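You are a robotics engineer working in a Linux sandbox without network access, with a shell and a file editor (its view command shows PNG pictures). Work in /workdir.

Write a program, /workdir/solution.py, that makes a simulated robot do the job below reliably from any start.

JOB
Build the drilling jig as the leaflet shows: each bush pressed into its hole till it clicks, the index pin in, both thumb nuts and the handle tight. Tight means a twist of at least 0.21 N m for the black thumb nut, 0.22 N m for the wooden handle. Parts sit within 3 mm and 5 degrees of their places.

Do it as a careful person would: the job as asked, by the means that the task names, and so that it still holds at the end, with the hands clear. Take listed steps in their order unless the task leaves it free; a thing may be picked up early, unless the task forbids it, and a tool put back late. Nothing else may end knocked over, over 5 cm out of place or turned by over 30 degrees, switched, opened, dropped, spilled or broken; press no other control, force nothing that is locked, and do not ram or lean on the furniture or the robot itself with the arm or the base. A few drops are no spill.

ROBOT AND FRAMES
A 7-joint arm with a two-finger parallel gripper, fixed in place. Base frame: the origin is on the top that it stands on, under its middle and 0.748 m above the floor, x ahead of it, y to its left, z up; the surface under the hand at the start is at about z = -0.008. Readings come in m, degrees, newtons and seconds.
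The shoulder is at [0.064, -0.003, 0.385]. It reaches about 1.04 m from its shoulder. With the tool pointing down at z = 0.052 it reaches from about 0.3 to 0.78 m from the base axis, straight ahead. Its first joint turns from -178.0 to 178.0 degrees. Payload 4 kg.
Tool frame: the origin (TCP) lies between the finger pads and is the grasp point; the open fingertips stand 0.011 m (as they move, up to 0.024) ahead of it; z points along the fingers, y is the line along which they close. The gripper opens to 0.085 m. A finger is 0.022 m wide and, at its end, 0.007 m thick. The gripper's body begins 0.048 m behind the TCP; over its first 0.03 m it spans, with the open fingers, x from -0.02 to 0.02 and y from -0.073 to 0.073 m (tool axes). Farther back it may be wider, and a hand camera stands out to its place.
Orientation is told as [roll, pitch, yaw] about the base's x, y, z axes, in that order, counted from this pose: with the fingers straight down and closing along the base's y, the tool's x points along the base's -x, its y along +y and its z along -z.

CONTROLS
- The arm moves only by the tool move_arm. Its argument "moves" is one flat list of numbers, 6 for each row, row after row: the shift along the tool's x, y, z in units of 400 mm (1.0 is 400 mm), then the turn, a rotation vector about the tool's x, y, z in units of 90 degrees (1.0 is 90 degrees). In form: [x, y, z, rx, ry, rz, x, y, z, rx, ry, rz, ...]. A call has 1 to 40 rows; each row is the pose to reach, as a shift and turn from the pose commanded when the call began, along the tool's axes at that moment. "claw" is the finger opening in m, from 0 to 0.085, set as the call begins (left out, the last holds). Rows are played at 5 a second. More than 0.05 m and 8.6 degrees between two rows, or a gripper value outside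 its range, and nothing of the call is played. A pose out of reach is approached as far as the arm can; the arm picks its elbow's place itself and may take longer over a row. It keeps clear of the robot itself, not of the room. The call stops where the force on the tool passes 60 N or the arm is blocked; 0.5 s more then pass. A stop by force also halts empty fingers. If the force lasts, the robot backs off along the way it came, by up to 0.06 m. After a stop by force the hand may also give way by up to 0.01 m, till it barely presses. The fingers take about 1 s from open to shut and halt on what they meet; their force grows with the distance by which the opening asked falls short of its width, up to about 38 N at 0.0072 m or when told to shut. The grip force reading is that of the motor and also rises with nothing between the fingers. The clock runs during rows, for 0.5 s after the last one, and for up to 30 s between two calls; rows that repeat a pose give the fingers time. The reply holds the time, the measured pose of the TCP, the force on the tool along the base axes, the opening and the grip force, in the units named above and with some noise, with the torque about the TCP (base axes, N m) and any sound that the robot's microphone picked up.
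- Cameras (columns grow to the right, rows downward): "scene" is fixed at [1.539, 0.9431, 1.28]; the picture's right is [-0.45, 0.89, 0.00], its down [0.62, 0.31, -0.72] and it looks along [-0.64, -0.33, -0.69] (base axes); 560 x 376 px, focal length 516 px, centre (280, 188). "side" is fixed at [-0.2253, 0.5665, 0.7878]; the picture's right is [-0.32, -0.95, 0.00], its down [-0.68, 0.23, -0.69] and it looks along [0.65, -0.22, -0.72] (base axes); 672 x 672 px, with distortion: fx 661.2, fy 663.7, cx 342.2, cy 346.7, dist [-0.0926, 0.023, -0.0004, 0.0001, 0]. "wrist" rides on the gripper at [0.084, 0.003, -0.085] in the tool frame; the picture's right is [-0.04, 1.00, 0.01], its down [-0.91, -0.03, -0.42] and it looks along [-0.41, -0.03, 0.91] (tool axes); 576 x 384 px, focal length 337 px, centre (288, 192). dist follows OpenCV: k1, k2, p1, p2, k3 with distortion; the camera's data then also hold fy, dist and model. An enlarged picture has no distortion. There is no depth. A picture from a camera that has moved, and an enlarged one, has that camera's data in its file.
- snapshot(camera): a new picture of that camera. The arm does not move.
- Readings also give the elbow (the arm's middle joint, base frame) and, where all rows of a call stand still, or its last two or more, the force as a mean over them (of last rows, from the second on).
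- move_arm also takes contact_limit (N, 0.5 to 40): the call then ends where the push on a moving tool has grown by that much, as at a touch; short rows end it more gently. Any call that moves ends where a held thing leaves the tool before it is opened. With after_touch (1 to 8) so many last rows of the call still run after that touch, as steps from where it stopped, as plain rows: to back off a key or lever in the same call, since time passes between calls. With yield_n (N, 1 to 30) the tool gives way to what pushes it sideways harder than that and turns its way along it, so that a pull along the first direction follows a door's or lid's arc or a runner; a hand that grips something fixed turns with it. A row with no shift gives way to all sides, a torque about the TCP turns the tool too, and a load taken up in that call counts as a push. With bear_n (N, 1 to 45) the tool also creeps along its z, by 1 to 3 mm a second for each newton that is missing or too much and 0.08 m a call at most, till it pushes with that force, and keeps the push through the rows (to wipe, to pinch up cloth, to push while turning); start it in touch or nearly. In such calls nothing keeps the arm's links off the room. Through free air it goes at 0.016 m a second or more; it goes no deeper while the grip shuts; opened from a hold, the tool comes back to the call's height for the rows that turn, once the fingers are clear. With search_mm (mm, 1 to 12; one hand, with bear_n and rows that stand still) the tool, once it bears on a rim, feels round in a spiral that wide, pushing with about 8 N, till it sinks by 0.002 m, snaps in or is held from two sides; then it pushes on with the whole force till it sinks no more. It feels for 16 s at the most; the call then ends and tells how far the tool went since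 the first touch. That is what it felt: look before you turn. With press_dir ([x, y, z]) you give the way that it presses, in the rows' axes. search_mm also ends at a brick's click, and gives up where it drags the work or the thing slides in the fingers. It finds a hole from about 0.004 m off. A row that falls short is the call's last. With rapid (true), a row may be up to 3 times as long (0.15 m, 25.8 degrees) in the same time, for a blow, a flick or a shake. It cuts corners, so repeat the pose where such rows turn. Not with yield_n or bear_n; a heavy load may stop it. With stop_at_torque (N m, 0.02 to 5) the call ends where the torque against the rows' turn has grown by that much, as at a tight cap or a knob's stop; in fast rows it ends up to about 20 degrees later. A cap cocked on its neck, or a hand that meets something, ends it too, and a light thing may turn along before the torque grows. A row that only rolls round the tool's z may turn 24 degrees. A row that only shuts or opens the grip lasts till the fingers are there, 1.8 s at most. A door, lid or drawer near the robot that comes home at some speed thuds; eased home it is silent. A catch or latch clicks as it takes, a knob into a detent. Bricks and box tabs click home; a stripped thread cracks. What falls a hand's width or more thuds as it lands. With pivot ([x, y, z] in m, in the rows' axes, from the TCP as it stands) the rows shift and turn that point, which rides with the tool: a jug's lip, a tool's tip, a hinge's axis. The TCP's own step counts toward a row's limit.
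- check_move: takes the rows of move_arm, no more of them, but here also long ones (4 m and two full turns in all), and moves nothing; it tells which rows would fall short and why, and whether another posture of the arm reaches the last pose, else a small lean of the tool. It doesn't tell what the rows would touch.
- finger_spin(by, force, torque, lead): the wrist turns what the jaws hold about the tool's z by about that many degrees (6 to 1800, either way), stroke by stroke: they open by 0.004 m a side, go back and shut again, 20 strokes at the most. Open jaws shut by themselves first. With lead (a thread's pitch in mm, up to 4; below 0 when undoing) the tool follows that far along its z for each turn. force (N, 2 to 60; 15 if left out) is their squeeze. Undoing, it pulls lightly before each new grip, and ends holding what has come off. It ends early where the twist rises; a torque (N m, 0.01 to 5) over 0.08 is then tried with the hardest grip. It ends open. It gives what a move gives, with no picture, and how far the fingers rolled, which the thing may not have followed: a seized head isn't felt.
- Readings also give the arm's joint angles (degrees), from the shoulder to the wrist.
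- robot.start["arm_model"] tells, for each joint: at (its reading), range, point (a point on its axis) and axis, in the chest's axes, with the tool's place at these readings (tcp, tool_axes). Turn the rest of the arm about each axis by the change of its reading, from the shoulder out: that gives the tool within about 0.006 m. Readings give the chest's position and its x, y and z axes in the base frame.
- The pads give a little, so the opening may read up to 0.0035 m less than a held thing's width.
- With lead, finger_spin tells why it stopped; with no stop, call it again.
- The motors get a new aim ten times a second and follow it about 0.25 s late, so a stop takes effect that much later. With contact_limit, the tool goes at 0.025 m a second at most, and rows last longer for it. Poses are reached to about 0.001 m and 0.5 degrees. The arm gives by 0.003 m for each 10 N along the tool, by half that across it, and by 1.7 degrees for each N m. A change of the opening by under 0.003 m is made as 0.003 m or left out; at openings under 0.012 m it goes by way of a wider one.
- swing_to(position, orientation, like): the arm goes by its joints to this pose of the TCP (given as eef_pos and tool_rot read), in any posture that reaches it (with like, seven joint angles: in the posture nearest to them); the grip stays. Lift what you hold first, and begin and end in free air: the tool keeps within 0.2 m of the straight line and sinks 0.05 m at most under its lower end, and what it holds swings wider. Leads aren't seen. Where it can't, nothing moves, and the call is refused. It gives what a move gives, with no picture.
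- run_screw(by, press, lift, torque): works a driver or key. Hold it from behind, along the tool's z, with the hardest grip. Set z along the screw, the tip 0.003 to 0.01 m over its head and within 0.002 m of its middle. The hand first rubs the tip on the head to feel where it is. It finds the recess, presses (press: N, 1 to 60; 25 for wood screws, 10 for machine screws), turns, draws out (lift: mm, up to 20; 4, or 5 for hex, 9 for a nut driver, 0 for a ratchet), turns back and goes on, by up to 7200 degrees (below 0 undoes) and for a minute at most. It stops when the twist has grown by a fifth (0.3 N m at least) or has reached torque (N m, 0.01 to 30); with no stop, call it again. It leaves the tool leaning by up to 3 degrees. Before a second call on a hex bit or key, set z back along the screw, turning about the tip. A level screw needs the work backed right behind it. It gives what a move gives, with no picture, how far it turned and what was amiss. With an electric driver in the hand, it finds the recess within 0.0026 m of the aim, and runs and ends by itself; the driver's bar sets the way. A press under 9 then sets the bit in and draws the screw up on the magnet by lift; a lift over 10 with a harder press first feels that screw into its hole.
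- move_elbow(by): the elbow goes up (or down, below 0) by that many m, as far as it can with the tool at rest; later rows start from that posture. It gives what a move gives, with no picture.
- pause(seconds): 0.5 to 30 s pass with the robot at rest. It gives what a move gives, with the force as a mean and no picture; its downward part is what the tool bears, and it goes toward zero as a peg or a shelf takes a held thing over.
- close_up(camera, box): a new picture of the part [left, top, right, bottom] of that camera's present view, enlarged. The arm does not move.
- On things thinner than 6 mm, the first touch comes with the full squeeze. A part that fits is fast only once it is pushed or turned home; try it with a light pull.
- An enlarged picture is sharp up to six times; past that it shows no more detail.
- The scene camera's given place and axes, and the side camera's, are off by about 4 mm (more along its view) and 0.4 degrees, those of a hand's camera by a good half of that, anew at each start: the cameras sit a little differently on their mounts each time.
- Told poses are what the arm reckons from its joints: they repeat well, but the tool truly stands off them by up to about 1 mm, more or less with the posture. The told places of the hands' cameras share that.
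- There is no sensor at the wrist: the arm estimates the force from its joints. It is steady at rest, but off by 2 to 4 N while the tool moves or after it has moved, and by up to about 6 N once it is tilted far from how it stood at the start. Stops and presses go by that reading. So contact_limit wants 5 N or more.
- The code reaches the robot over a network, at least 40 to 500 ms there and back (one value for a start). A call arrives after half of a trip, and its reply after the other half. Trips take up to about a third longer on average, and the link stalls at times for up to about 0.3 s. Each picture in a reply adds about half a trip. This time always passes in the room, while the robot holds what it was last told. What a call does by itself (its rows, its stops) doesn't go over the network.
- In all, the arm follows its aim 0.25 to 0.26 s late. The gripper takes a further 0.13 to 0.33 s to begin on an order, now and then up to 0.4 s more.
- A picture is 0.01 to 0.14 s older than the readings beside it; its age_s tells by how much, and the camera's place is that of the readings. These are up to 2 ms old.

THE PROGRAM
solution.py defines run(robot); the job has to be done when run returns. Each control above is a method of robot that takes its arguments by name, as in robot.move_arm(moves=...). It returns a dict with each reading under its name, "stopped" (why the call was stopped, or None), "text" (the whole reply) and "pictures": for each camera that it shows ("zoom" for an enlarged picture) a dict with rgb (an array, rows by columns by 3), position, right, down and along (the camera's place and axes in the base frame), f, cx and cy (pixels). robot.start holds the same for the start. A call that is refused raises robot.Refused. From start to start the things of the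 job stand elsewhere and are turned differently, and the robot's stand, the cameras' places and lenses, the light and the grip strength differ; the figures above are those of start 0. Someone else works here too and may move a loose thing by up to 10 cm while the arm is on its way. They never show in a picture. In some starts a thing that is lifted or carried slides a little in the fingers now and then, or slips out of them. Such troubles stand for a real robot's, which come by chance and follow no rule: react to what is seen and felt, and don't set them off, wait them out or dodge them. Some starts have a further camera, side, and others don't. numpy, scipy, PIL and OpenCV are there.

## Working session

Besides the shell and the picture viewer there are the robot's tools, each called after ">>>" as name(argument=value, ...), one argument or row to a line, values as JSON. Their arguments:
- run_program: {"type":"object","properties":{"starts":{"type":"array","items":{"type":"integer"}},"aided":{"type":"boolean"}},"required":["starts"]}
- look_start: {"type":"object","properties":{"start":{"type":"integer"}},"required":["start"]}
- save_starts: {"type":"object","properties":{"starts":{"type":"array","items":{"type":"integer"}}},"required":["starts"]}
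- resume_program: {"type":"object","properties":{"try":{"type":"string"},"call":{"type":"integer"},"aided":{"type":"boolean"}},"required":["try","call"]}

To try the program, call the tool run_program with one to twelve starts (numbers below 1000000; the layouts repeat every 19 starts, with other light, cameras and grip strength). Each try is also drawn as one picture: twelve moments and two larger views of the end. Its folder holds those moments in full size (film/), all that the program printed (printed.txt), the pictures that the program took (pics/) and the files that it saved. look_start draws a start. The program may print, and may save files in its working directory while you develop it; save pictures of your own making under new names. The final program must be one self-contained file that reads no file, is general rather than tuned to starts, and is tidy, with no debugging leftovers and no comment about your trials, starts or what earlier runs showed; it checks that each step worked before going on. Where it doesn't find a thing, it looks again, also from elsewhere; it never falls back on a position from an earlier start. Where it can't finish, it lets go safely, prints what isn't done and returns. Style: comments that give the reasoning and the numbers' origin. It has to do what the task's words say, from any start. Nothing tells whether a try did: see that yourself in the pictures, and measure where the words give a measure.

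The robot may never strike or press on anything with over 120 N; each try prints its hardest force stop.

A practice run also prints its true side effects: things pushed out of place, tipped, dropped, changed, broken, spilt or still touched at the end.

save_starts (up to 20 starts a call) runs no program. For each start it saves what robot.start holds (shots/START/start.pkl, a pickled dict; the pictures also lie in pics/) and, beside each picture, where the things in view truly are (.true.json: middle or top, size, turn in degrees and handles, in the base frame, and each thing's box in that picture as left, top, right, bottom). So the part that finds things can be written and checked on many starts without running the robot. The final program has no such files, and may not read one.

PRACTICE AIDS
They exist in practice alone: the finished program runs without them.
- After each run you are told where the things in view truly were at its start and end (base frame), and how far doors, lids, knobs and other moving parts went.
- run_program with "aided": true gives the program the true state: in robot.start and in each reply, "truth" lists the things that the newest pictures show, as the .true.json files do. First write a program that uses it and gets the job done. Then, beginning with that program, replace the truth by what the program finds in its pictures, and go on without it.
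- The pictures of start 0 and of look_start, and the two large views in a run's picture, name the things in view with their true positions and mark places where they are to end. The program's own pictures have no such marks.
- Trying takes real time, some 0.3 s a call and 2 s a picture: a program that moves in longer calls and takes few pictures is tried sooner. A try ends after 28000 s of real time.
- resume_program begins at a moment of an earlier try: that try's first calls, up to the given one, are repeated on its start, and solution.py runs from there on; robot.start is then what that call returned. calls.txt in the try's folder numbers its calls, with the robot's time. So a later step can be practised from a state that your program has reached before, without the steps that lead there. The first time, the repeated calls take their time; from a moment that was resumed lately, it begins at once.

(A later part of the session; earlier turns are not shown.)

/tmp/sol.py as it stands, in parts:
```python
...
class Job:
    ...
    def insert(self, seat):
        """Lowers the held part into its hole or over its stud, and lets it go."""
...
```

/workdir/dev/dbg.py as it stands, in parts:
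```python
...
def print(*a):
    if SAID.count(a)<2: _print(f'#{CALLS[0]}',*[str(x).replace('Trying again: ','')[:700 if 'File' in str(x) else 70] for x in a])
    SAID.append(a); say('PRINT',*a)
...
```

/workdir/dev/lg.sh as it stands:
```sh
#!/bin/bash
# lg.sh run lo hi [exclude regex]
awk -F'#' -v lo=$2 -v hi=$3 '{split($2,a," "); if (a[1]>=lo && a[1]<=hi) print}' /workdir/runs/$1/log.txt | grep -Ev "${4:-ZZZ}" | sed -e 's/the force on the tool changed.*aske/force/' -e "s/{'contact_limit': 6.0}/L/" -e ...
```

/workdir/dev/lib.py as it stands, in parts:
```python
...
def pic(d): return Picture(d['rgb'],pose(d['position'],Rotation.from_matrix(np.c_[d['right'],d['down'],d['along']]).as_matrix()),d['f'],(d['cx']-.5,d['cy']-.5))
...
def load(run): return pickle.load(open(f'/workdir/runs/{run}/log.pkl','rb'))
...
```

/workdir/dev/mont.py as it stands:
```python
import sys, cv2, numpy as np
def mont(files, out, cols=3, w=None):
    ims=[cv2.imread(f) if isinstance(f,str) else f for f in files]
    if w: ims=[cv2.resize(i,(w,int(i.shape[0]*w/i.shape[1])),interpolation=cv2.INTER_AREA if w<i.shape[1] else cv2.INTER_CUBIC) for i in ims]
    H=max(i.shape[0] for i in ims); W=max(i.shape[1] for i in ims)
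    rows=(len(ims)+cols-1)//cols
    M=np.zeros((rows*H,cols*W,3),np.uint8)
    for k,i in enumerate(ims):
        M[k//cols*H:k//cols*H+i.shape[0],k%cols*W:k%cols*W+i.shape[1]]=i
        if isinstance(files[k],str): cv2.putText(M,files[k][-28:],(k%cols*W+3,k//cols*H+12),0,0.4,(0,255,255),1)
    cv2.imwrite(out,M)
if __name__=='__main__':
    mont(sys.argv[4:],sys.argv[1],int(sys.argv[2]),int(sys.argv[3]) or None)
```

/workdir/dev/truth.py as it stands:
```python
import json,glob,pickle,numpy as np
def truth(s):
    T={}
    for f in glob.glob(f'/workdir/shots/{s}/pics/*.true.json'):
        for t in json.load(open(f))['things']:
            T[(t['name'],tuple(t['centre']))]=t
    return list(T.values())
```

```bash
cd /workdir && cat dev/lib.py; cat dev/show.py; cat dev/judge.py; ls shots | wc -l; python3 - <<'E'
import json,glob,collections
c=collections.Counter()
for f in glob.glob('/workdir/shots/*/pics/*scene*.true.json'):
    d=json.load(open(f))
    things=d if isinstance(d,list) else d.get('things',d)
    for t in things:
        c[(t['name'].rstrip('0123456789 '),round(t.get('tilt',0)/10)*10)]+=1
print(sorted(c.items()))
E
```

```text
import glob,sys,pickle,time,json
sys.path.insert(0,'/workdir/dev')
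open('/tmp/sol.py','w').write(''.join(open(f).read() for f in sorted(glob.glob('/workdir/src/*.py'))))
sys.path.insert(0,'/tmp')
import sol
from sol import *
from mont import mont
np.set_printoptions(suppress=True,linewidth=200,precision=3)
def pic(d): return Picture(d['rgb'],pose(d['position'],Rotation.from_matrix(np.c_[d['right'],d['down'],d['along']]).as_matrix()),d['f'],(d['cx']-.5,d['cy']-.5))
def draw(p,items,im=None,text=None,k=1):
    if im is None:
        im=p.rgb[...,::-1].astype(np.uint8).copy(); cv2.drawContours(im,cv2.findContours(p.covered,cv2.RETR_LIST,cv2.CHAIN_APPROX_NONE)[0],-1,(255,80,0),1)
        if k!=1: im=cv2.resize(im,None,fx=k,fy=k,interpolation=cv2.INTER_AREA if k<1 else cv2.INTER_CUBIC)
    for shape,T in items:
        if T is None: continue
        for u in (p.project(apply(T,seen_edges(p,shape,T,())[0]))+.5)*k-.5: cv2.circle(im,tuple(int(x) for x in np.rint(u*16)),12,(0,255,0),-1,cv2.LINE_AA,4)
    if text: cv2.putText(im,text,(3,14),0,.45,(255,0,0),1,cv2.LINE_AA)
    return im
import os
from truth import truth
NAMES={'jig':PLATE,'red':PIN,'bee':FENCE,'alu':SPACER,'gol':GOLD,'sil':SILVER,'bla':NUT,'woo':HANDLE,'dri':BLOCK,'lea':LEAFLET}
KIND={k.name:k for k in NAMES.values()}
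def layout(s):
    """true things of a start's layout, and the table height"""
    s%=19; T={}
    for d in os.listdir('/workdir/shots'):
        if int(d)%19==s:
            for t in truth(int(d)): T[(t['name'],tuple(np.round(t['centre'][:2],2)) if t['name'][:3] not in('dri','lea','jig','bee') else 0)]=t
    table=[t for t in T.values() if t['name'][:3]=='jig'][0]['foot_top_z'][0]; out=[]
    for t in T.values():
        k=NAMES[t['name'][:3]]; spot=np.r_[t['centre'][:2],table]; yaw=t['yaw']*DEG
        if k is LEAFLET: P=pose(spot,turn(UP,yaw))@pose((0,-.0965,0))
        elif k is BLOCK and t['tilt']==90: P=pose(spot,turn(UP,yaw+np.pi/2))@BLOCK.shape.sides[2][0]
        elif k in FLAT_KINDS: P=pose(spot,turn(UP,yaw))
        else: P=at_rest(k,min(k.rests,key=lambda r:abs(r-t['tilt']*DEG)),yaw+np.pi,spot)
        if not any(o.kind is k and norm(origin(o.T)-origin(P))<.01 for o in out): out.append(Thing(k,P))
    return out,table
def load(run): return pickle.load(open(f'/workdir/runs/{run}/log.pkl','rb'))
def lpic(d):
    p=Picture(cv2.imdecode(d['jpg'],1),d['T'],d['f'],d['centre']); p.cover_hand(d['tool'],d['width']); return p
class FakeArm:
    T=np.eye(4); load=None; q=np.array([0,30,0,90,0,60,0])*DEG; width=.085
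    balls=Arm.balls
def bench_of(things,table):
    b=Bench(FakeArm()); b.things=[t if isinstance(t,Thing) else Thing(KIND[t[0]],t[1]) for t in things]; b.table=table; return b
_layout=layout
def layout(s):
    """with the flat things that the truth lacks taken from the run logs"""
    th,table=_layout(s); f='/workdir/dev/extra.pkl'
    for name,T,tb in (pickle.load(open(f,'rb')).get(s%19,[]) if os.path.exists(f) else []):
        if not any(t.kind.name==name for t in th): th.append(Thing(KIND[name],shifted(T,UP*(table-tb))))
    return th,table
"""show.py run[:i,j,k|who] ... : logged pictures with what the program believed"""
import sys; sys.path.insert(0,'/workdir/dev')
from lib import *
ims=[]
for a in sys.argv[1:]:
    run,sel=a.split(':'); L=load(run); P=L['pics']
    idx=[]
    for s in sel.split(','):
        if s[0]=='#': lo,hi=map(int,s[1:].split('-')); idx+=[i for i,d in enumerate(P) if lo<=d['call']<=hi]
        elif s[0].isdigit(): r=list(map(int,s.split('-'))); idx+=range(r[0],r[-1]+1)
        else: idx+=[i for i,d in enumerate(P) if d['who']==s]
    for i in idx:
        d=P[i]; p=lpic(d); n=P[min(i+1,len(P)-1)]
        items=[(jig_shape([]) if k=='jig plate' else KIND[k].shape,T) for k,T in n['things']]
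        if d['load']: l=n['load'] or d['load']; items.append((KIND[l[0]].shape,d['tool']@l[1]))
        ims.append(draw(p,[] if os.environ.get('BARE') else items,text=f"{run} {i} #{d['call']} {d['who']}"))
mont(ims,'/workdir/view/a.png',min(len(ims),3 if len(ims)<10 else 4),None if len(ims)<10 else 480)
"""judge.py run-number: summary of each try from its own log"""
import sys,glob,re
for d in sorted(glob.glob(f'/workdir/runs/{sys.argv[1]}_*'),key=lambda s:int(s.split('start')[1])):
    try: L=open(d+'/log.txt').read()
    except Exception: print(d,'no log'); continue
    P=re.findall(r'#(\d+) +PRINT (.*)',L)
    print(d.split('/')[-1],'|',' | '.join(f"#{n} {t.replace('Trying again: ','').replace('the ','')[:48]}" for n,t in P[:7]+P[7:][-3:]))
38
[(('aluminium spacer', 0), 76), (('beech fence', 0), 38), (('black thumb nut', 0), 76), (('drilled block', 0), 14), (('drilled block', 90), 1), (('drilled block', 180), 2), (('gold drill bush', 90), 114), (('jig plate', 0), 38), (('leaflet', 0), 20), (('red index pin', 0), 38), (('silver drill bush', 90), 152), (('wooden handle', 80), 38)]
```

```bash
cd /workdir && dev/lg.sh 018_start3 813 1010 '   \. (move_arm|swing)|ROUTE|track pic|None, None|propped.*0\.[0-6][0-9]*\) \[|all, -\) = .*0\.[0-6][0-9]*\) \[' | head -70
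```

```text
 1680.7 #818 identify(pic274, [487.1 -73.3 14.8], all, -) = (spacer, [482.4 -73.2 27.8] t90.0 y96.9, 0.7163) [3.9s]
 1680.7 #818 identify(pic274, [487.1 -73.3 14.8], (thumb nut), -, propped=True) = (thumb nut, [482.3 -83. 29.6] t91.8 y99.4, 0.7107) [2.7s]
 1680.7 #819 identify(pic275, [314.9 -91.5 14.8], all, -) = (spacer, [298.7 -87.9 27.8] t90.0 y-82.5, 0.7794) [3.2s]
 1680.7 #822 identify(pic278, [ 390.5 -140.5 14.8], (thumb nut), -, propped=True) = (thumb nut, [ 394.4 -135.7 36.6] t150.9 y132.6, 0.7416) [3.1s]
 1680.7 #825 view([299.8 10.2 -9.6], 0.42, (20, 30, 10, -15))
 1734.2 #832 identify(pic287, [ 393.9 -140.2 14.6], (thumb nut), -, propped=True) = (thumb nut, [ 394.5 -135.6 37.3] t152.3 y133.1, 0.8923) [3.0s]
 1734.2 #834 take(<thumb nut [ 394.5 -135.6 37.3] t152.3 y133.1>, the thumb nut on the left stud)
 1734.2 #834 inspect(<thumb nut [ 394.5 -135.6 37.3] t152.3 y133.1>)
 1734.2 #834 view([ 391.7 -132.6 29.4], 0.22, (30, 20, 40, 10, -15, 50, -30), of=<thumb nut [ 394.5 -135.6 37.3] t152.3 y133.1>)
 1768.5 #838 PRINT Trying again: the thumb nut is not where it was.
 1768.5 #838 assemble(the thumb nut on the left stud)
 1768.5 #838 bring_within_reach()
 1768.5 #838 view([ 411.7 -120.7 -9.6], 0.42, (20, 30, 10, -15))
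 1775.5 #860 view([557.9 -45.3 -9.6], 0.42, (20, 30, 10, -15))
 1861.3 #866 identify(pic317, [ 382. -139.1 14.8], (thumb nut), -, propped=True) = (thumb nut, [ 387. -127.4 17.6] t27.5 y-46.7, 0.8475) [2.4s]
 1861.3 #870 identify(pic321, [ 244.8 -106.9 14.8], (thumb nut), -, propped=True) = (thumb nut, [ 255.8 -114.9 20.9] t37.1 y-173.1, 0.7104) [2.6s]
 1861.3 #877 take(<thumb nut [ 387. -127.4 17.6] t27.5 y-46.7>, the thumb nut on the left stud)
 1861.3 #877 inspect(<thumb nut [ 387. -127.4 17.6] t27.5 y-46.7>)
 1861.3 #877 view([ 389.9 -130.5 25.6], 0.22, (30, 20, 40, 10, -15, 50, -30), of=<thumb nut [ 387. -127.4 17.6] t27.5 y-46.7>)
 1921.8 #880 PRINT Trying again: the thumb nut is not where it was.
 1921.8 #880 assemble(the thumb nut on the left stud)
 1921.8 #880 bring_within_reach()
 1921.8 #880 view([ 410.1 -118.3 -9.6], 0.42, (20, 30, 10, -15))
 1927.8 #887 identify(pic336, [ 388.4 -139.9 14.6], (thumb nut), -, propped=True) = (thumb nut, [ 386.7 -127.8 17.1] t27.0 y-47.2, 0.8295) [2.5s]
 1927.8 #893 view([558.2 -42.8 -9.6], 0.42, (20, 30, 10, -15))
 1988.6 #898 identify(pic346, [ 383.1 -141.5 14.6], (thumb nut), -, propped=True) = (thumb nut, [ 392.1 -136.9 35.4] t152.5 y131.1, 0.7272) [2.4s]
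 1988.6 #910 view([297.2 36.9 -9.6], 0.42, (20, 30, 10, -15))
 2058.1 #916 view([ 437.8 -327.5 -9.6], 0.42, (20, 30, 10, -15))
 2082.8 #924 view([ 168.3 -214.2 -9.6], 0.42, (20, 30, 10, -15))
 2111.9 #931 identify(pic374, [ 383.2 -143.7 13.7], (thumb nut), -, propped=True) = (thumb nut, [ 393.3 -135. 37.3] t152.6 y134.7, 0.7549) [2.5s]
 2111.9 #934 view([488.2 258.1 -9.6], 0.42, (20, 30, 10, -15))
 2148.4 #943 view([ 820.8 -118.4 -9.6], 0.42, (20, 30, 10, -15))
 2188.7 #950 view([ 694.1 -436.8 -9.6], 0.42, (20, 30, 10, -15))
 2205.8 #952 find_flat(pic390, fence, Flat, -0.009575, -, aslant=False) = ([ 782.5 -920.1 9. ] t90.0 y-164.8, 0.693, 0.9239) [0.5s]
 2205.8 #952 view([ 173.2 -487. -9.6], 0.42, (20, 30, 10, -15))
 2211.2 #954 view([ 98.2 236.9 -9.6], 0.42, (20, 30, 10, -15))
 2225.2 #964 view([796.9 223.4 -9.6], 0.42, (20, 30, 10, -15))
 2263.0 #979 view([-110.2 -169.2 -9.6], 0.42, (20, 30, 10, -15))
 2315.9 #988 view([ 441.8 -668.7 -9.6], 0.42, (20, 30, 10, -15))
 2338.5 #996 view([-153.5 109.6 -9.6], 0.42, (20, 30, 10, -15))
 2369.8 #1002 view([-134.7 -460.5 -9.6], 0.42, (20, 30, 10, -15))
 2380.8 #1004 find_flat(pic426, fence, Flat, -0.009575, -, aslant=False) = ([-355.7 -145. 6.8] t90.0 y-144.7, 0.6759, 0.7391) [0.3s]
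```

```bash
cd /workdir && dev/lg.sh 018_start3 1004 1400 '   \. (move_arm|swing)|ROUTE|track pic\?|None, None|propped.*0\.[0-6][0-9]*\) \[|all, -\) = .*0\.[0-6][0-9]*\) \[|view\(' | head -70; BARE=1 python3 dev/show.py 018_start3:287,317,336,#836-838,#879-880
```

```text
 2380.8 #1004 find_flat(pic426, fence, Flat, -0.009575, -, aslant=False) = ([-355.7 -145. 6.8] t90.0 y-144.7, 0.6759, 0.7391) [0.3s]
 2433.9 #1022 find_flat(pic441, fence, Flat, -0.009575, -, aslant=False) = ([ 418.5 -1246.8 8.8] t90.0 y-140.5, 0.6747, 0.7717) [0.3s]
 2516.1 #1047 find_flat(pic462, fence, Flat, -0.009575, -, aslant=False) = ([ -230. -1184. 9.7] t90.0 y-172.6, 0.6818, 0.9891) [0.4s]
 2516.1 #1048 take(<thumb nut [ 110.2 -440.9 -9.5] t0.0 y-0.5>, the thumb nut on the left stud)
 2516.1 #1048 inspect(<thumb nut [ 110.2 -440.9 -9.5] t0.0 y-0.5>)
 2527.5 #1051 identify(pic464, [ 110.2 -440.9 -9.5], all, -) = (thumb nut, [ 112.3 -439.5 -9.5] t0.0 y0.0, 0.9994) [1.7s]
 2527.5 #1052 = <thumb nut [ 112.3 -439.5 -9.5] t0.0 y0.0> [2.2s]
 2527.5 #1052 plan(<thumb nut [ 112.3 -439.5 -9.5] t0.0 y0.0>, the thumb nut on the left stud) = grasp 1.1 lean 5 o54 w30 hold [ 1. -0. 29.4] t175.0 y-0.0 [0.5s]
 2533.8 #1055 track pic466 Turn d [ 0.03 -0.01 0.01] -0.0 share 0.99
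 2544.3 #1062 = True [2.9s]
 2544.3 #1062 insert(the thumb nut on the left stud)
 2544.3 #1063 track_in_hand pic467 ndar d [0.19 0.06 0.28] [-0.01 0.04 0. ] share 0.92
 2555.2 #1068 track_in_hand pic468 ndar d [ 0.16 0.01 -0.23] [-0. 0.02 0. ] share 0.91
 2555.2 #1069 track pic469 Asse d [0.09 0.44 0.15] 0.06 share 0.91
 2561.7 #1072 LETGO thumb nut along,across,up [-0.22 -0.04 7.04] cam slant 35 F [0.19 0.74]
 2563.0 #1073 feel(the thumb nut on the left stud)
 2568.5 #1078 track pic470 Asse d [-0.26 -0.01 -0.33] -0.02 share 0.93
 2574.0 #1080 = 0.007401 [0.6s]
 2574.0 #1080 tighten(the thumb nut on the left stud, 0.007401)
 2577.9 #1084 track pic471 Asse d [-0.2 0.08 0.22] -0.0 share 0.92
 2641.9 #1086 . finger_spin {'by': 720, 'force': 15, 'torque': 0.4, 'lead': 1.25} [ 452.4 -176. 74.5] F [-0.3, 0.3, 1.1] Tz -0.08 w 0.0448 {'fingers rolled': 720.0, 'strokes': 6}
 2703.6 #1088 . finger_spin {'by': 720, 'force': 15, 'torque': 0.4, 'lead': 1.25} [ 452.5 -176. 72.8] F [2.3, 1.9, 0.6] Tz -0.06 w 0.0448 {'fingers rolled': 720.0, 'strokes': 6}
 2765.9 #1090 . finger_spin {'by': 720, 'force': 15, 'torque': 0.4, 'lead': 1.25} [ 453.1 -175.8 69.4] F [0.1, 2.0, 0.6] Tz -0.11 w 0.0448 {'fingers rolled': 720.0, 'strokes': 6}
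 2782.1 #1092 . finger_spin {'by': 720, 'force': 15, 'torque': 0.4, 'lead': 1.25} [ 452.3 -176.9 69.6] F [-0.3, 1.2, 2.3] Tz 0.1 w 0.0448 the twist at the wrist rose to the torque asked for 
 2782.1 #1092 feel(the thumb nut on the left stud)
 2786.8 #1096 track pic472 Asse d [-0.22 0.15 0.08] -0.01 share 0.92
 2793.4 #1098 = -0.0001871 [0.7s]
 2793.4 #1098 assemble(the thumb nut on the right stud)
 2793.4 #1098 bring_within_reach()
 2799.3 #1102 track pic473 Asse d [-0.62 -0.01 -0.17] 0.01 share 0.93
 2799.3 #1102 find_flat(pic473, fence, Flat, -0.009575, -, aslant=False) = ([ 385.6 -222. 3.4] t90.0 y96.9, 0.7299, 1) [0.4s]
 2799.3 #1102 track pic473 Flat d [-1.08 1.47 -0.28] 0.02 share 0.98
 2850.2 #1115 track pic485 Asse d [ 0.17 -0.32 0.46] 0.08 share 0.93
 2850.2 #1115 find_flat(pic485, fence, Flat, -0.009575, -, aslant=False) = ([ 386.9 -207.5 8.2] t90.0 y96.7, 0.8691, 0.5) [0.4s]
 2850.2 #1115 track pic485 Flat d [-0.03 -0.24 0.03] -0.03 share 0.98
 2901.4 #1130 track pic499 Asse d [ 0.24 0.16 -0.64] -0.15 share 0.92
 2901.4 #1130 track pic499 Flat d [ 0.85 0.89 -0.55] -0.08 share 1.00
 2901.4 #1131 identify(pic500, [ 387.6 -166.3 32.5], all, -) = (thumb nut, [ 385.9 -142.8 39.1] t46.5 y-88.5, 0.755) [3.2s]
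 2901.4 #1131 identify(pic500, [ 387.6 -166.3 32.5], (thumb nut), -, propped=True) = (thumb nut, [ 387.7 -143.9 38.4] t42.5 y-97.4, 0.7714) [3.4s]
 2901.4 #1134 identify(pic503, [ 386.9 -143.9 14.5], (thumb nut), -, propped=True) = (thumb nut, [ 393.6 -134.6 36. ] t151.4 y129.2, 0.7291) [3.3s]
 2961.8 #1148 track pic514 Flat d [-0.97 1.46 -0.48] 0.05 share 1.00
 2961.8 #1148 track pic514 Asse d [ 0.06 0.41 -1.04] -0.02 share 0.94
 2961.8 #1154 identify(pic520, [ 378.1 -140.7 13.5], (thumb nut), -, propped=True) = (thumb nut, [ 392.8 -135.3 36.3] t153.5 y127.9, 0.8625) [2.5s]
 2961.8 #1154 take(<thumb nut [ 392.8 -135.3 36.3] t153.5 y127.9>, the thumb nut on the right stud)
 2961.8 #1154 inspect(<thumb nut [ 392.8 -135.3 36.3] t153.5 y127.9>)
 2990.2 #1156 identify(pic521, [ 390.3 -132.1 13.7], all, -) = (thumb nut, [ 397.8 -129.5 20.1] t46.5 y-163.9, 0.7225) [3.0s]
 2990.2 #1156 identify(pic521, [ 390.3 -132.1 13.7], (thumb nut), -, propped=True) = (thumb nut, [ 386.8 -127.2 16.5] t26.6 y-54.0, 0.8908) [3.6s]
 2990.2 #1157 track pic522 Asse d [ 0.25 -0.22 1.13] 0.09 share 0.95
 2990.2 #1157 track pic522 Flat d [0.85 0. 0.04] 0.13 share 0.99
 2990.2 #1157 = <thumb nut [ 386.8 -127.2 16.5] t26.6 y-54.0> [8.0s]
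 2990.2 #1157 plan(<thumb nut [ 386.8 -127.2 16.5] t26.6 y-54.0>, the thumb nut on the right stud) = grasp 5.7 lean 25 o54 w30 hold [ 2.3 0. 31.7] t178.4 y-0.0 [0.4s]
 3004.6 #1160 track pic523 Turn d [ 0.15 -0.05 -0.12] -0.06 share 0.84
 3012.4 #1164 = True [8.5s]
 3012.4 #1164 insert(the thumb nut on the right stud)
 3012.4 #1165 track_in_hand pic524 ndar d [0.23 0.18 0.41] [-0.02 0. -0. ] share 0.68
 3024.4 #1171 track_in_hand pic525 ndar d [ 0.1 0.11 -0.07] [-0.02 -0.01 -0. ] share 0.70
 3024.4 #1172 track pic526 Asse d [ 0.41 -0.54 -0.14] 0.02 share 0.96
 3032.9 #1177 LETGO thumb nut along,across,up [0.22 0.35 2.16] cam slant 29 F [-0.85 1.23]
 3035.1 #1178 feel(the thumb nut on the right stud)
 3039.5 #1182 track pic527 Asse d [-0.07 0.01 0.45] 0.0 share 0.98
 3044.8 #1184 = 0.007113 [0.6s]
 3044.8 #1184 tighten(the thumb nut on the right stud, 0.007113)
 3048.8 #1188 track pic528 Asse d [ 0.04 0.08 -0.4 ] 0.02 share 0.95
 3115.8 #1190 . finger_spin {'by': 720, 'force': 15, 'torque': 0.4, 'lead': 1.25} [ 284. -196.4 73.1] F [0.1, 1.7, -1.3] Tz -0.09 w 0.0428 {'fingers rolled': 720.0, 'strokes': 6}
 3178.4 #1192 . finger_spin {'by': 720, 'force': 15, 'torque': 0.4, 'lead': 1.25} [ 283.2 -196.6 71.3] F [1.1, 1.3, -1.2] Tz 0.0 w 0.0416 {'fingers rolled': 720.0, 'strokes': 6}
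 3240.1 #1194 . finger_spin {'by': 720, 'force': 15, 'torque': 0.4, 'lead': 1.25} [ 285. -197.2 69.3] F [-0.2, 0.6, -0.1] Tz -0.07 w 0.042 {'fingers rolled': 720.0, 'strokes': 6}
 3254.0 #1196 . finger_spin {'by': 720, 'force': 15, 'torque': 0.4, 'lead': 1.25} [ 284.5 -196.9 69.5] F [0.5, 2.0, 0.4] Tz -0.08 w 0.042 the twist at the wrist rose to the torque asked for 
 3254.0 #1196 feel(the thumb nut on the right stud)
 3262.5 #1201 track pic529 Asse d [ 0. -0.14 -0.25] 0.17 share 0.97
 3268.8 #1203 = 3.894e-05 [0.6s]
```

View /workdir/view/a.png

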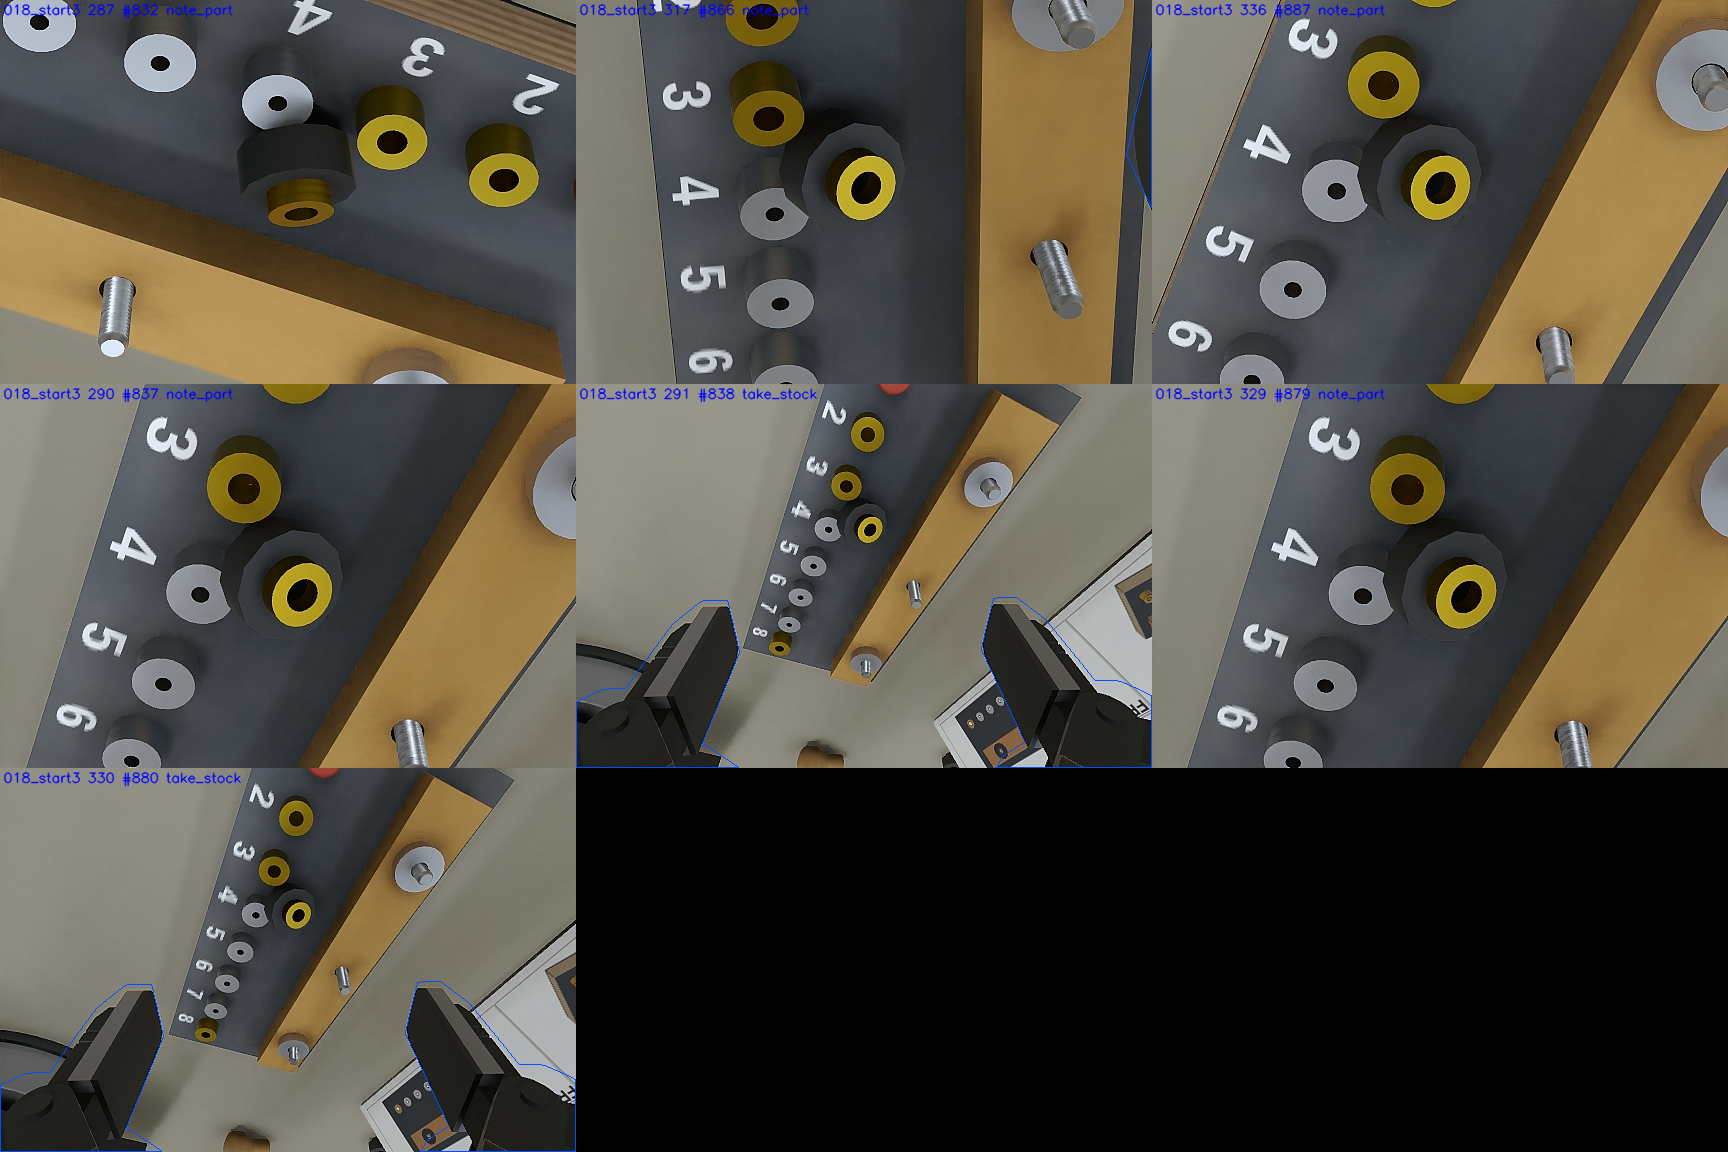

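```bash
cd /workdir && python3 - <<'E'
import sys; sys.path.insert(0,'dev')
from lib import *
import re
out=[]
for run in sorted(os.listdir('runs')):
    if not run.startswith(('016','017','018')): continue
    try: L=open(f'runs/{run}/log.txt').read()
    except: continue
    for m in re.finditer(r'identify\(pic(\d+).*= \(thumb nut, .* t([\d.]+) y[-\d.]+, ([\d.]+)\)',L):
        if float(m[3])>.8 and float(m[2])>5: out.append((run,int(m[1]),m[2],m[3]))
print(out)
E
BARE=1 python3 dev/show.py 018_start3:464,467,521,523,524,525
```

```text
[('018_start10', 335, '46.5', '0.8447'), ('018_start10', 346, '90.0', '0.9067'), ('018_start10', 350, '90.0', '0.9479'), ('018_start10', 353, '90.0', '0.8754'), ('018_start3', 287, '152.3', '0.8923'), ('018_start3', 317, '27.5', '0.8475'), ('018_start3', 336, '27.0', '0.8295'), ('018_start3', 520, '153.5', '0.8625'), ('018_start3', 521, '26.6', '0.8908'), ('018_start5', 264, '180.0', '0.8437'), ('018_start5', 285, '180.0', '0.8087'), ('018_start5', 288, '90.0', '0.8843'), ('018_start5', 310, '179.7', '0.8115'), ('018_start5', 327, '180.0', '0.8636'), ('018_start5', 335, '180.0', '0.8626'), ('018_start5', 338, '90.0', '0.921'), ('018_start9', 302, '90.0', '0.9524')]
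```

View /workdir/view/a.png

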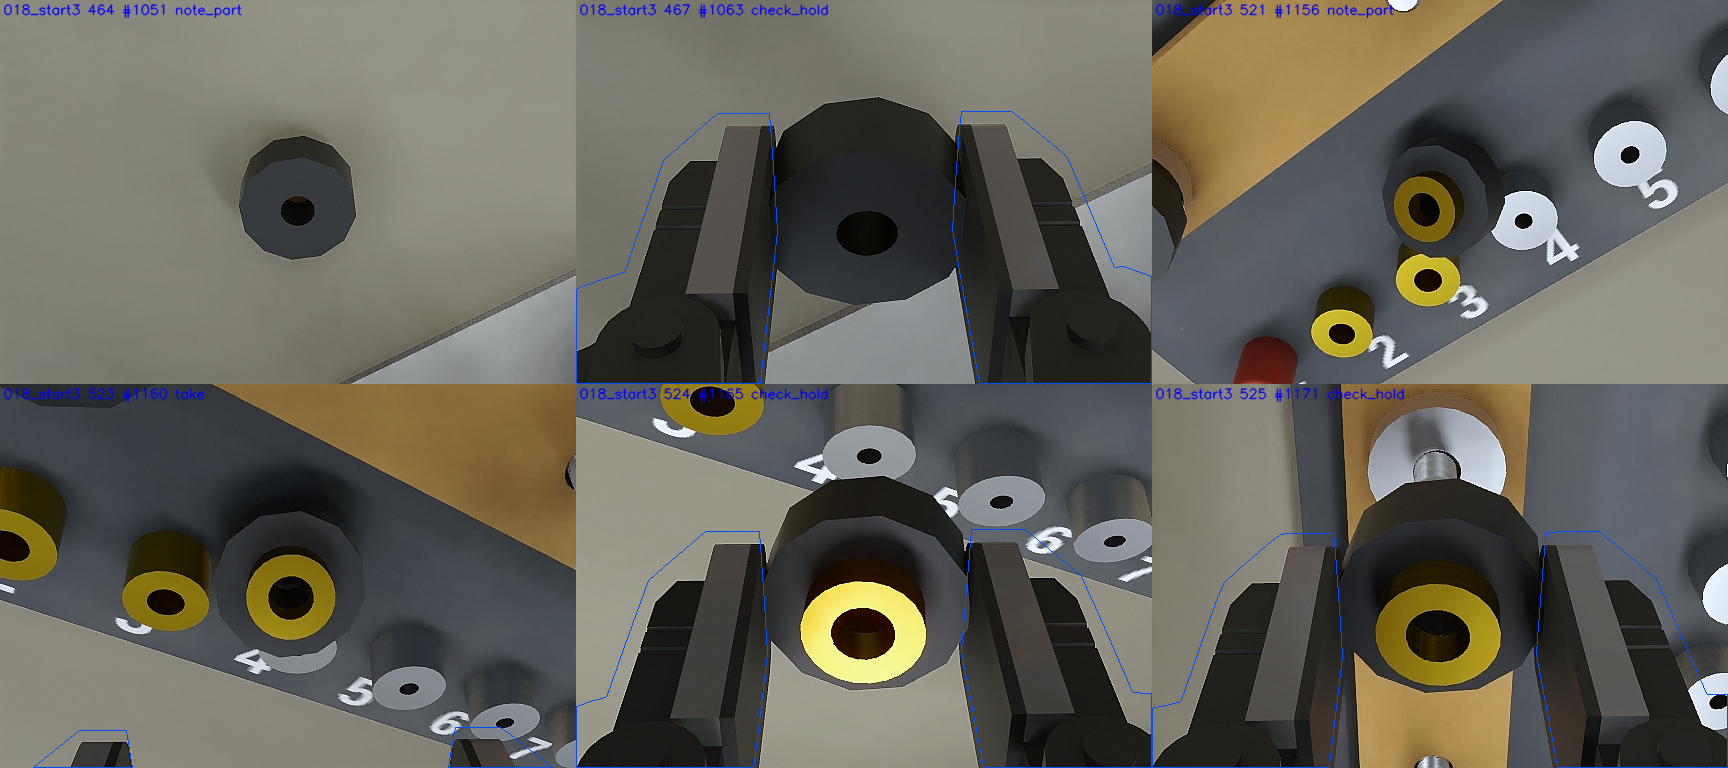

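```bash
cd /workdir && cat dev/ed.py; grep -l colours_of dev/* src/*; grep -h "finger_spin" runs/01[5-8]*/log.txt | sed -e 's/.*w 0\.[0-9]* //' -e 's/{.*//' | sort | uniq -c; dev/lg.sh 018_start5 1112 1135 'track pic\?' | head -30
```

```text
def sub(f,a,b):
    f='/workdir/'+f; s=open(f).read(); assert s.count(a)==1,(f,a[:60],s.count(a)); open(f,'w').write(s.replace(a,b))
def between(f,a,z,b):
    """replace from a up to (not including) z; z=None: to the end"""
    f='/workdir/'+f; s=open(f).read(); assert s.count(a)==1,(f,a[:60],s.count(a)); i=s.index(a); j=len(s) if z is None else s.index(z,i+1); open(f,'w').write(s[:i]+b+s[j:])
dev/id_view.py
src/40_vision.py
    146  
      1 the grip shut on nothing 
      6 the jaws are shut, and hold nothing 
     50 the twist at the wrist rose to the torque asked for 
 2755.5 #1112 track pic344 Asse d [ 0.07 -0.65 -0.48] 0.03 share 0.85
 2761.2 #1114 . move_arm L [453.2 -20. 93.3] F [-0.3, -0.5, -0.1] Tz -0.26 w 0.0 stopped in row 14: the force on the tool changed by as much as was ask 
 2761.2 #1114 = 0.007564 [0.6s]
 2761.2 #1114 tighten(the thumb nut on the right stud, 0.007564)
 2765.3 #1118 track pic345 Asse d [0. 0.25 0.16] 0.04 share 0.86
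 2768.5 #1119 . move_arm L [454.1 -20. 95.5] F [-1.1, -0.2, 0.2] Tz -0.1 w 0.0421 stopped in row 7: force 
 2771.7 #1120 . finger_spin {'by': 720, 'force': 15, 'torque': 0.4, 'lead': 1.25} [454. -20. 95.5] F [-1.1, -0.1, 0.0] Tz -0.1 w 0.0 the jaws are shut, and hold nothing {'fingers rolled': 0.
 2773.2 #1121 . move_arm L [453.4 -20. 93.2] F [-1.2, 0.7, 0.6] Tz -0.09 w 0.0 stopped in row 3: force 
 2795.8 #1122 . finger_spin {'by': 720, 'force': 15, 'torque': 0.4, 'lead': 1.25} [453.1 -20.1 93.5] F [-1.1, -0.2, 0.3] Tz -0.04 w 0.0 the grip shut on nothing {'fingers rolled': 190.0, 'st
 2797.1 #1123 . move_arm L [453.4 -20.1 93.2] F [-0.6, -1.2, 0.4] Tz -0.07 w 0.0 stopped in row 2: force 
 2799.4 #1124 . finger_spin {'by': 720, 'force': 15, 'torque': 0.4, 'lead': 1.25} [453.3 -20.1 93.2] F [-0.7, -1.0, 0.2] Tz -0.06 w 0.0 the jaws are shut, and hold nothing {'fingers rolled':
 2800.7 #1125 . move_arm L [453.4 -20.1 93.2] F [-0.7, -0.3, 0.0] Tz -0.09 w 0.0 stopped in row 2: force 
 2803.0 #1126 . finger_spin {'by': 720, 'force': 15, 'torque': 0.4, 'lead': 1.25} [453.3 -20.1 93.2] F [-0.8, -0.3, 0.0] Tz -0.08 w 0.0 the jaws are shut, and hold nothing {'fingers rolled':
 2804.3 #1127 . move_arm L [453.4 -20.1 93.1] F [-1.2, -1.4, 0.5] Tz -0.12 w 0.0 stopped in row 2: force 
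 2806.6 #1128 . finger_spin {'by': 720, 'force': 15, 'torque': 0.4, 'lead': 1.25} [453.3 -20.1 93.2] F [-1.2, -1.3, 0.3] Tz -0.12 w 0.0 the jaws are shut, and hold nothing {'fingers rolled':
 2807.9 #1129 . move_arm L [453.3 -20.1 93.1] F [-1.5, 0.0, -0.8] Tz -0.14 w 0.0 stopped in row 2: force 
 2810.2 #1130 . finger_spin {'by': 720, 'force': 15, 'torque': 0.4, 'lead': 1.25} [452.4 -20.1 93.3] F [-1.5, 0.3, -0.7] Tz -0.15 w 0.0 the jaws are shut, and hold nothing {'fingers rolled':
 2811.5 #1131 . move_arm L [452.5 -20.1 93.3] F [-1.1, 0.1, -1.1] Tz -0.16 w 0.0 stopped in row 2: force 
 2813.8 #1132 . finger_spin {'by': 720, 'force': 15, 'torque': 0.4, 'lead': 1.25} [452.3 -20.1 93.3] F [-1.6, 0.3, -1.4] Tz -0.16 w 0.0 the jaws are shut, and hold nothing {'fingers rolled':
 2813.8 #1132 !! tighten the thumb nut on the right stud does not get tight
 2813.8 #1132 PRINT Trying again: the thumb nut on the right stud does not get tight.
 2813.8 #1132 assemble(the thumb nut on the right stud)
 2813.8 #1132 feel(the thumb nut on the right stud)
 2816.4 #1135 track pic346 Asse d [-0.06 -0.03 -0.08] 0.01 share 0.86
```

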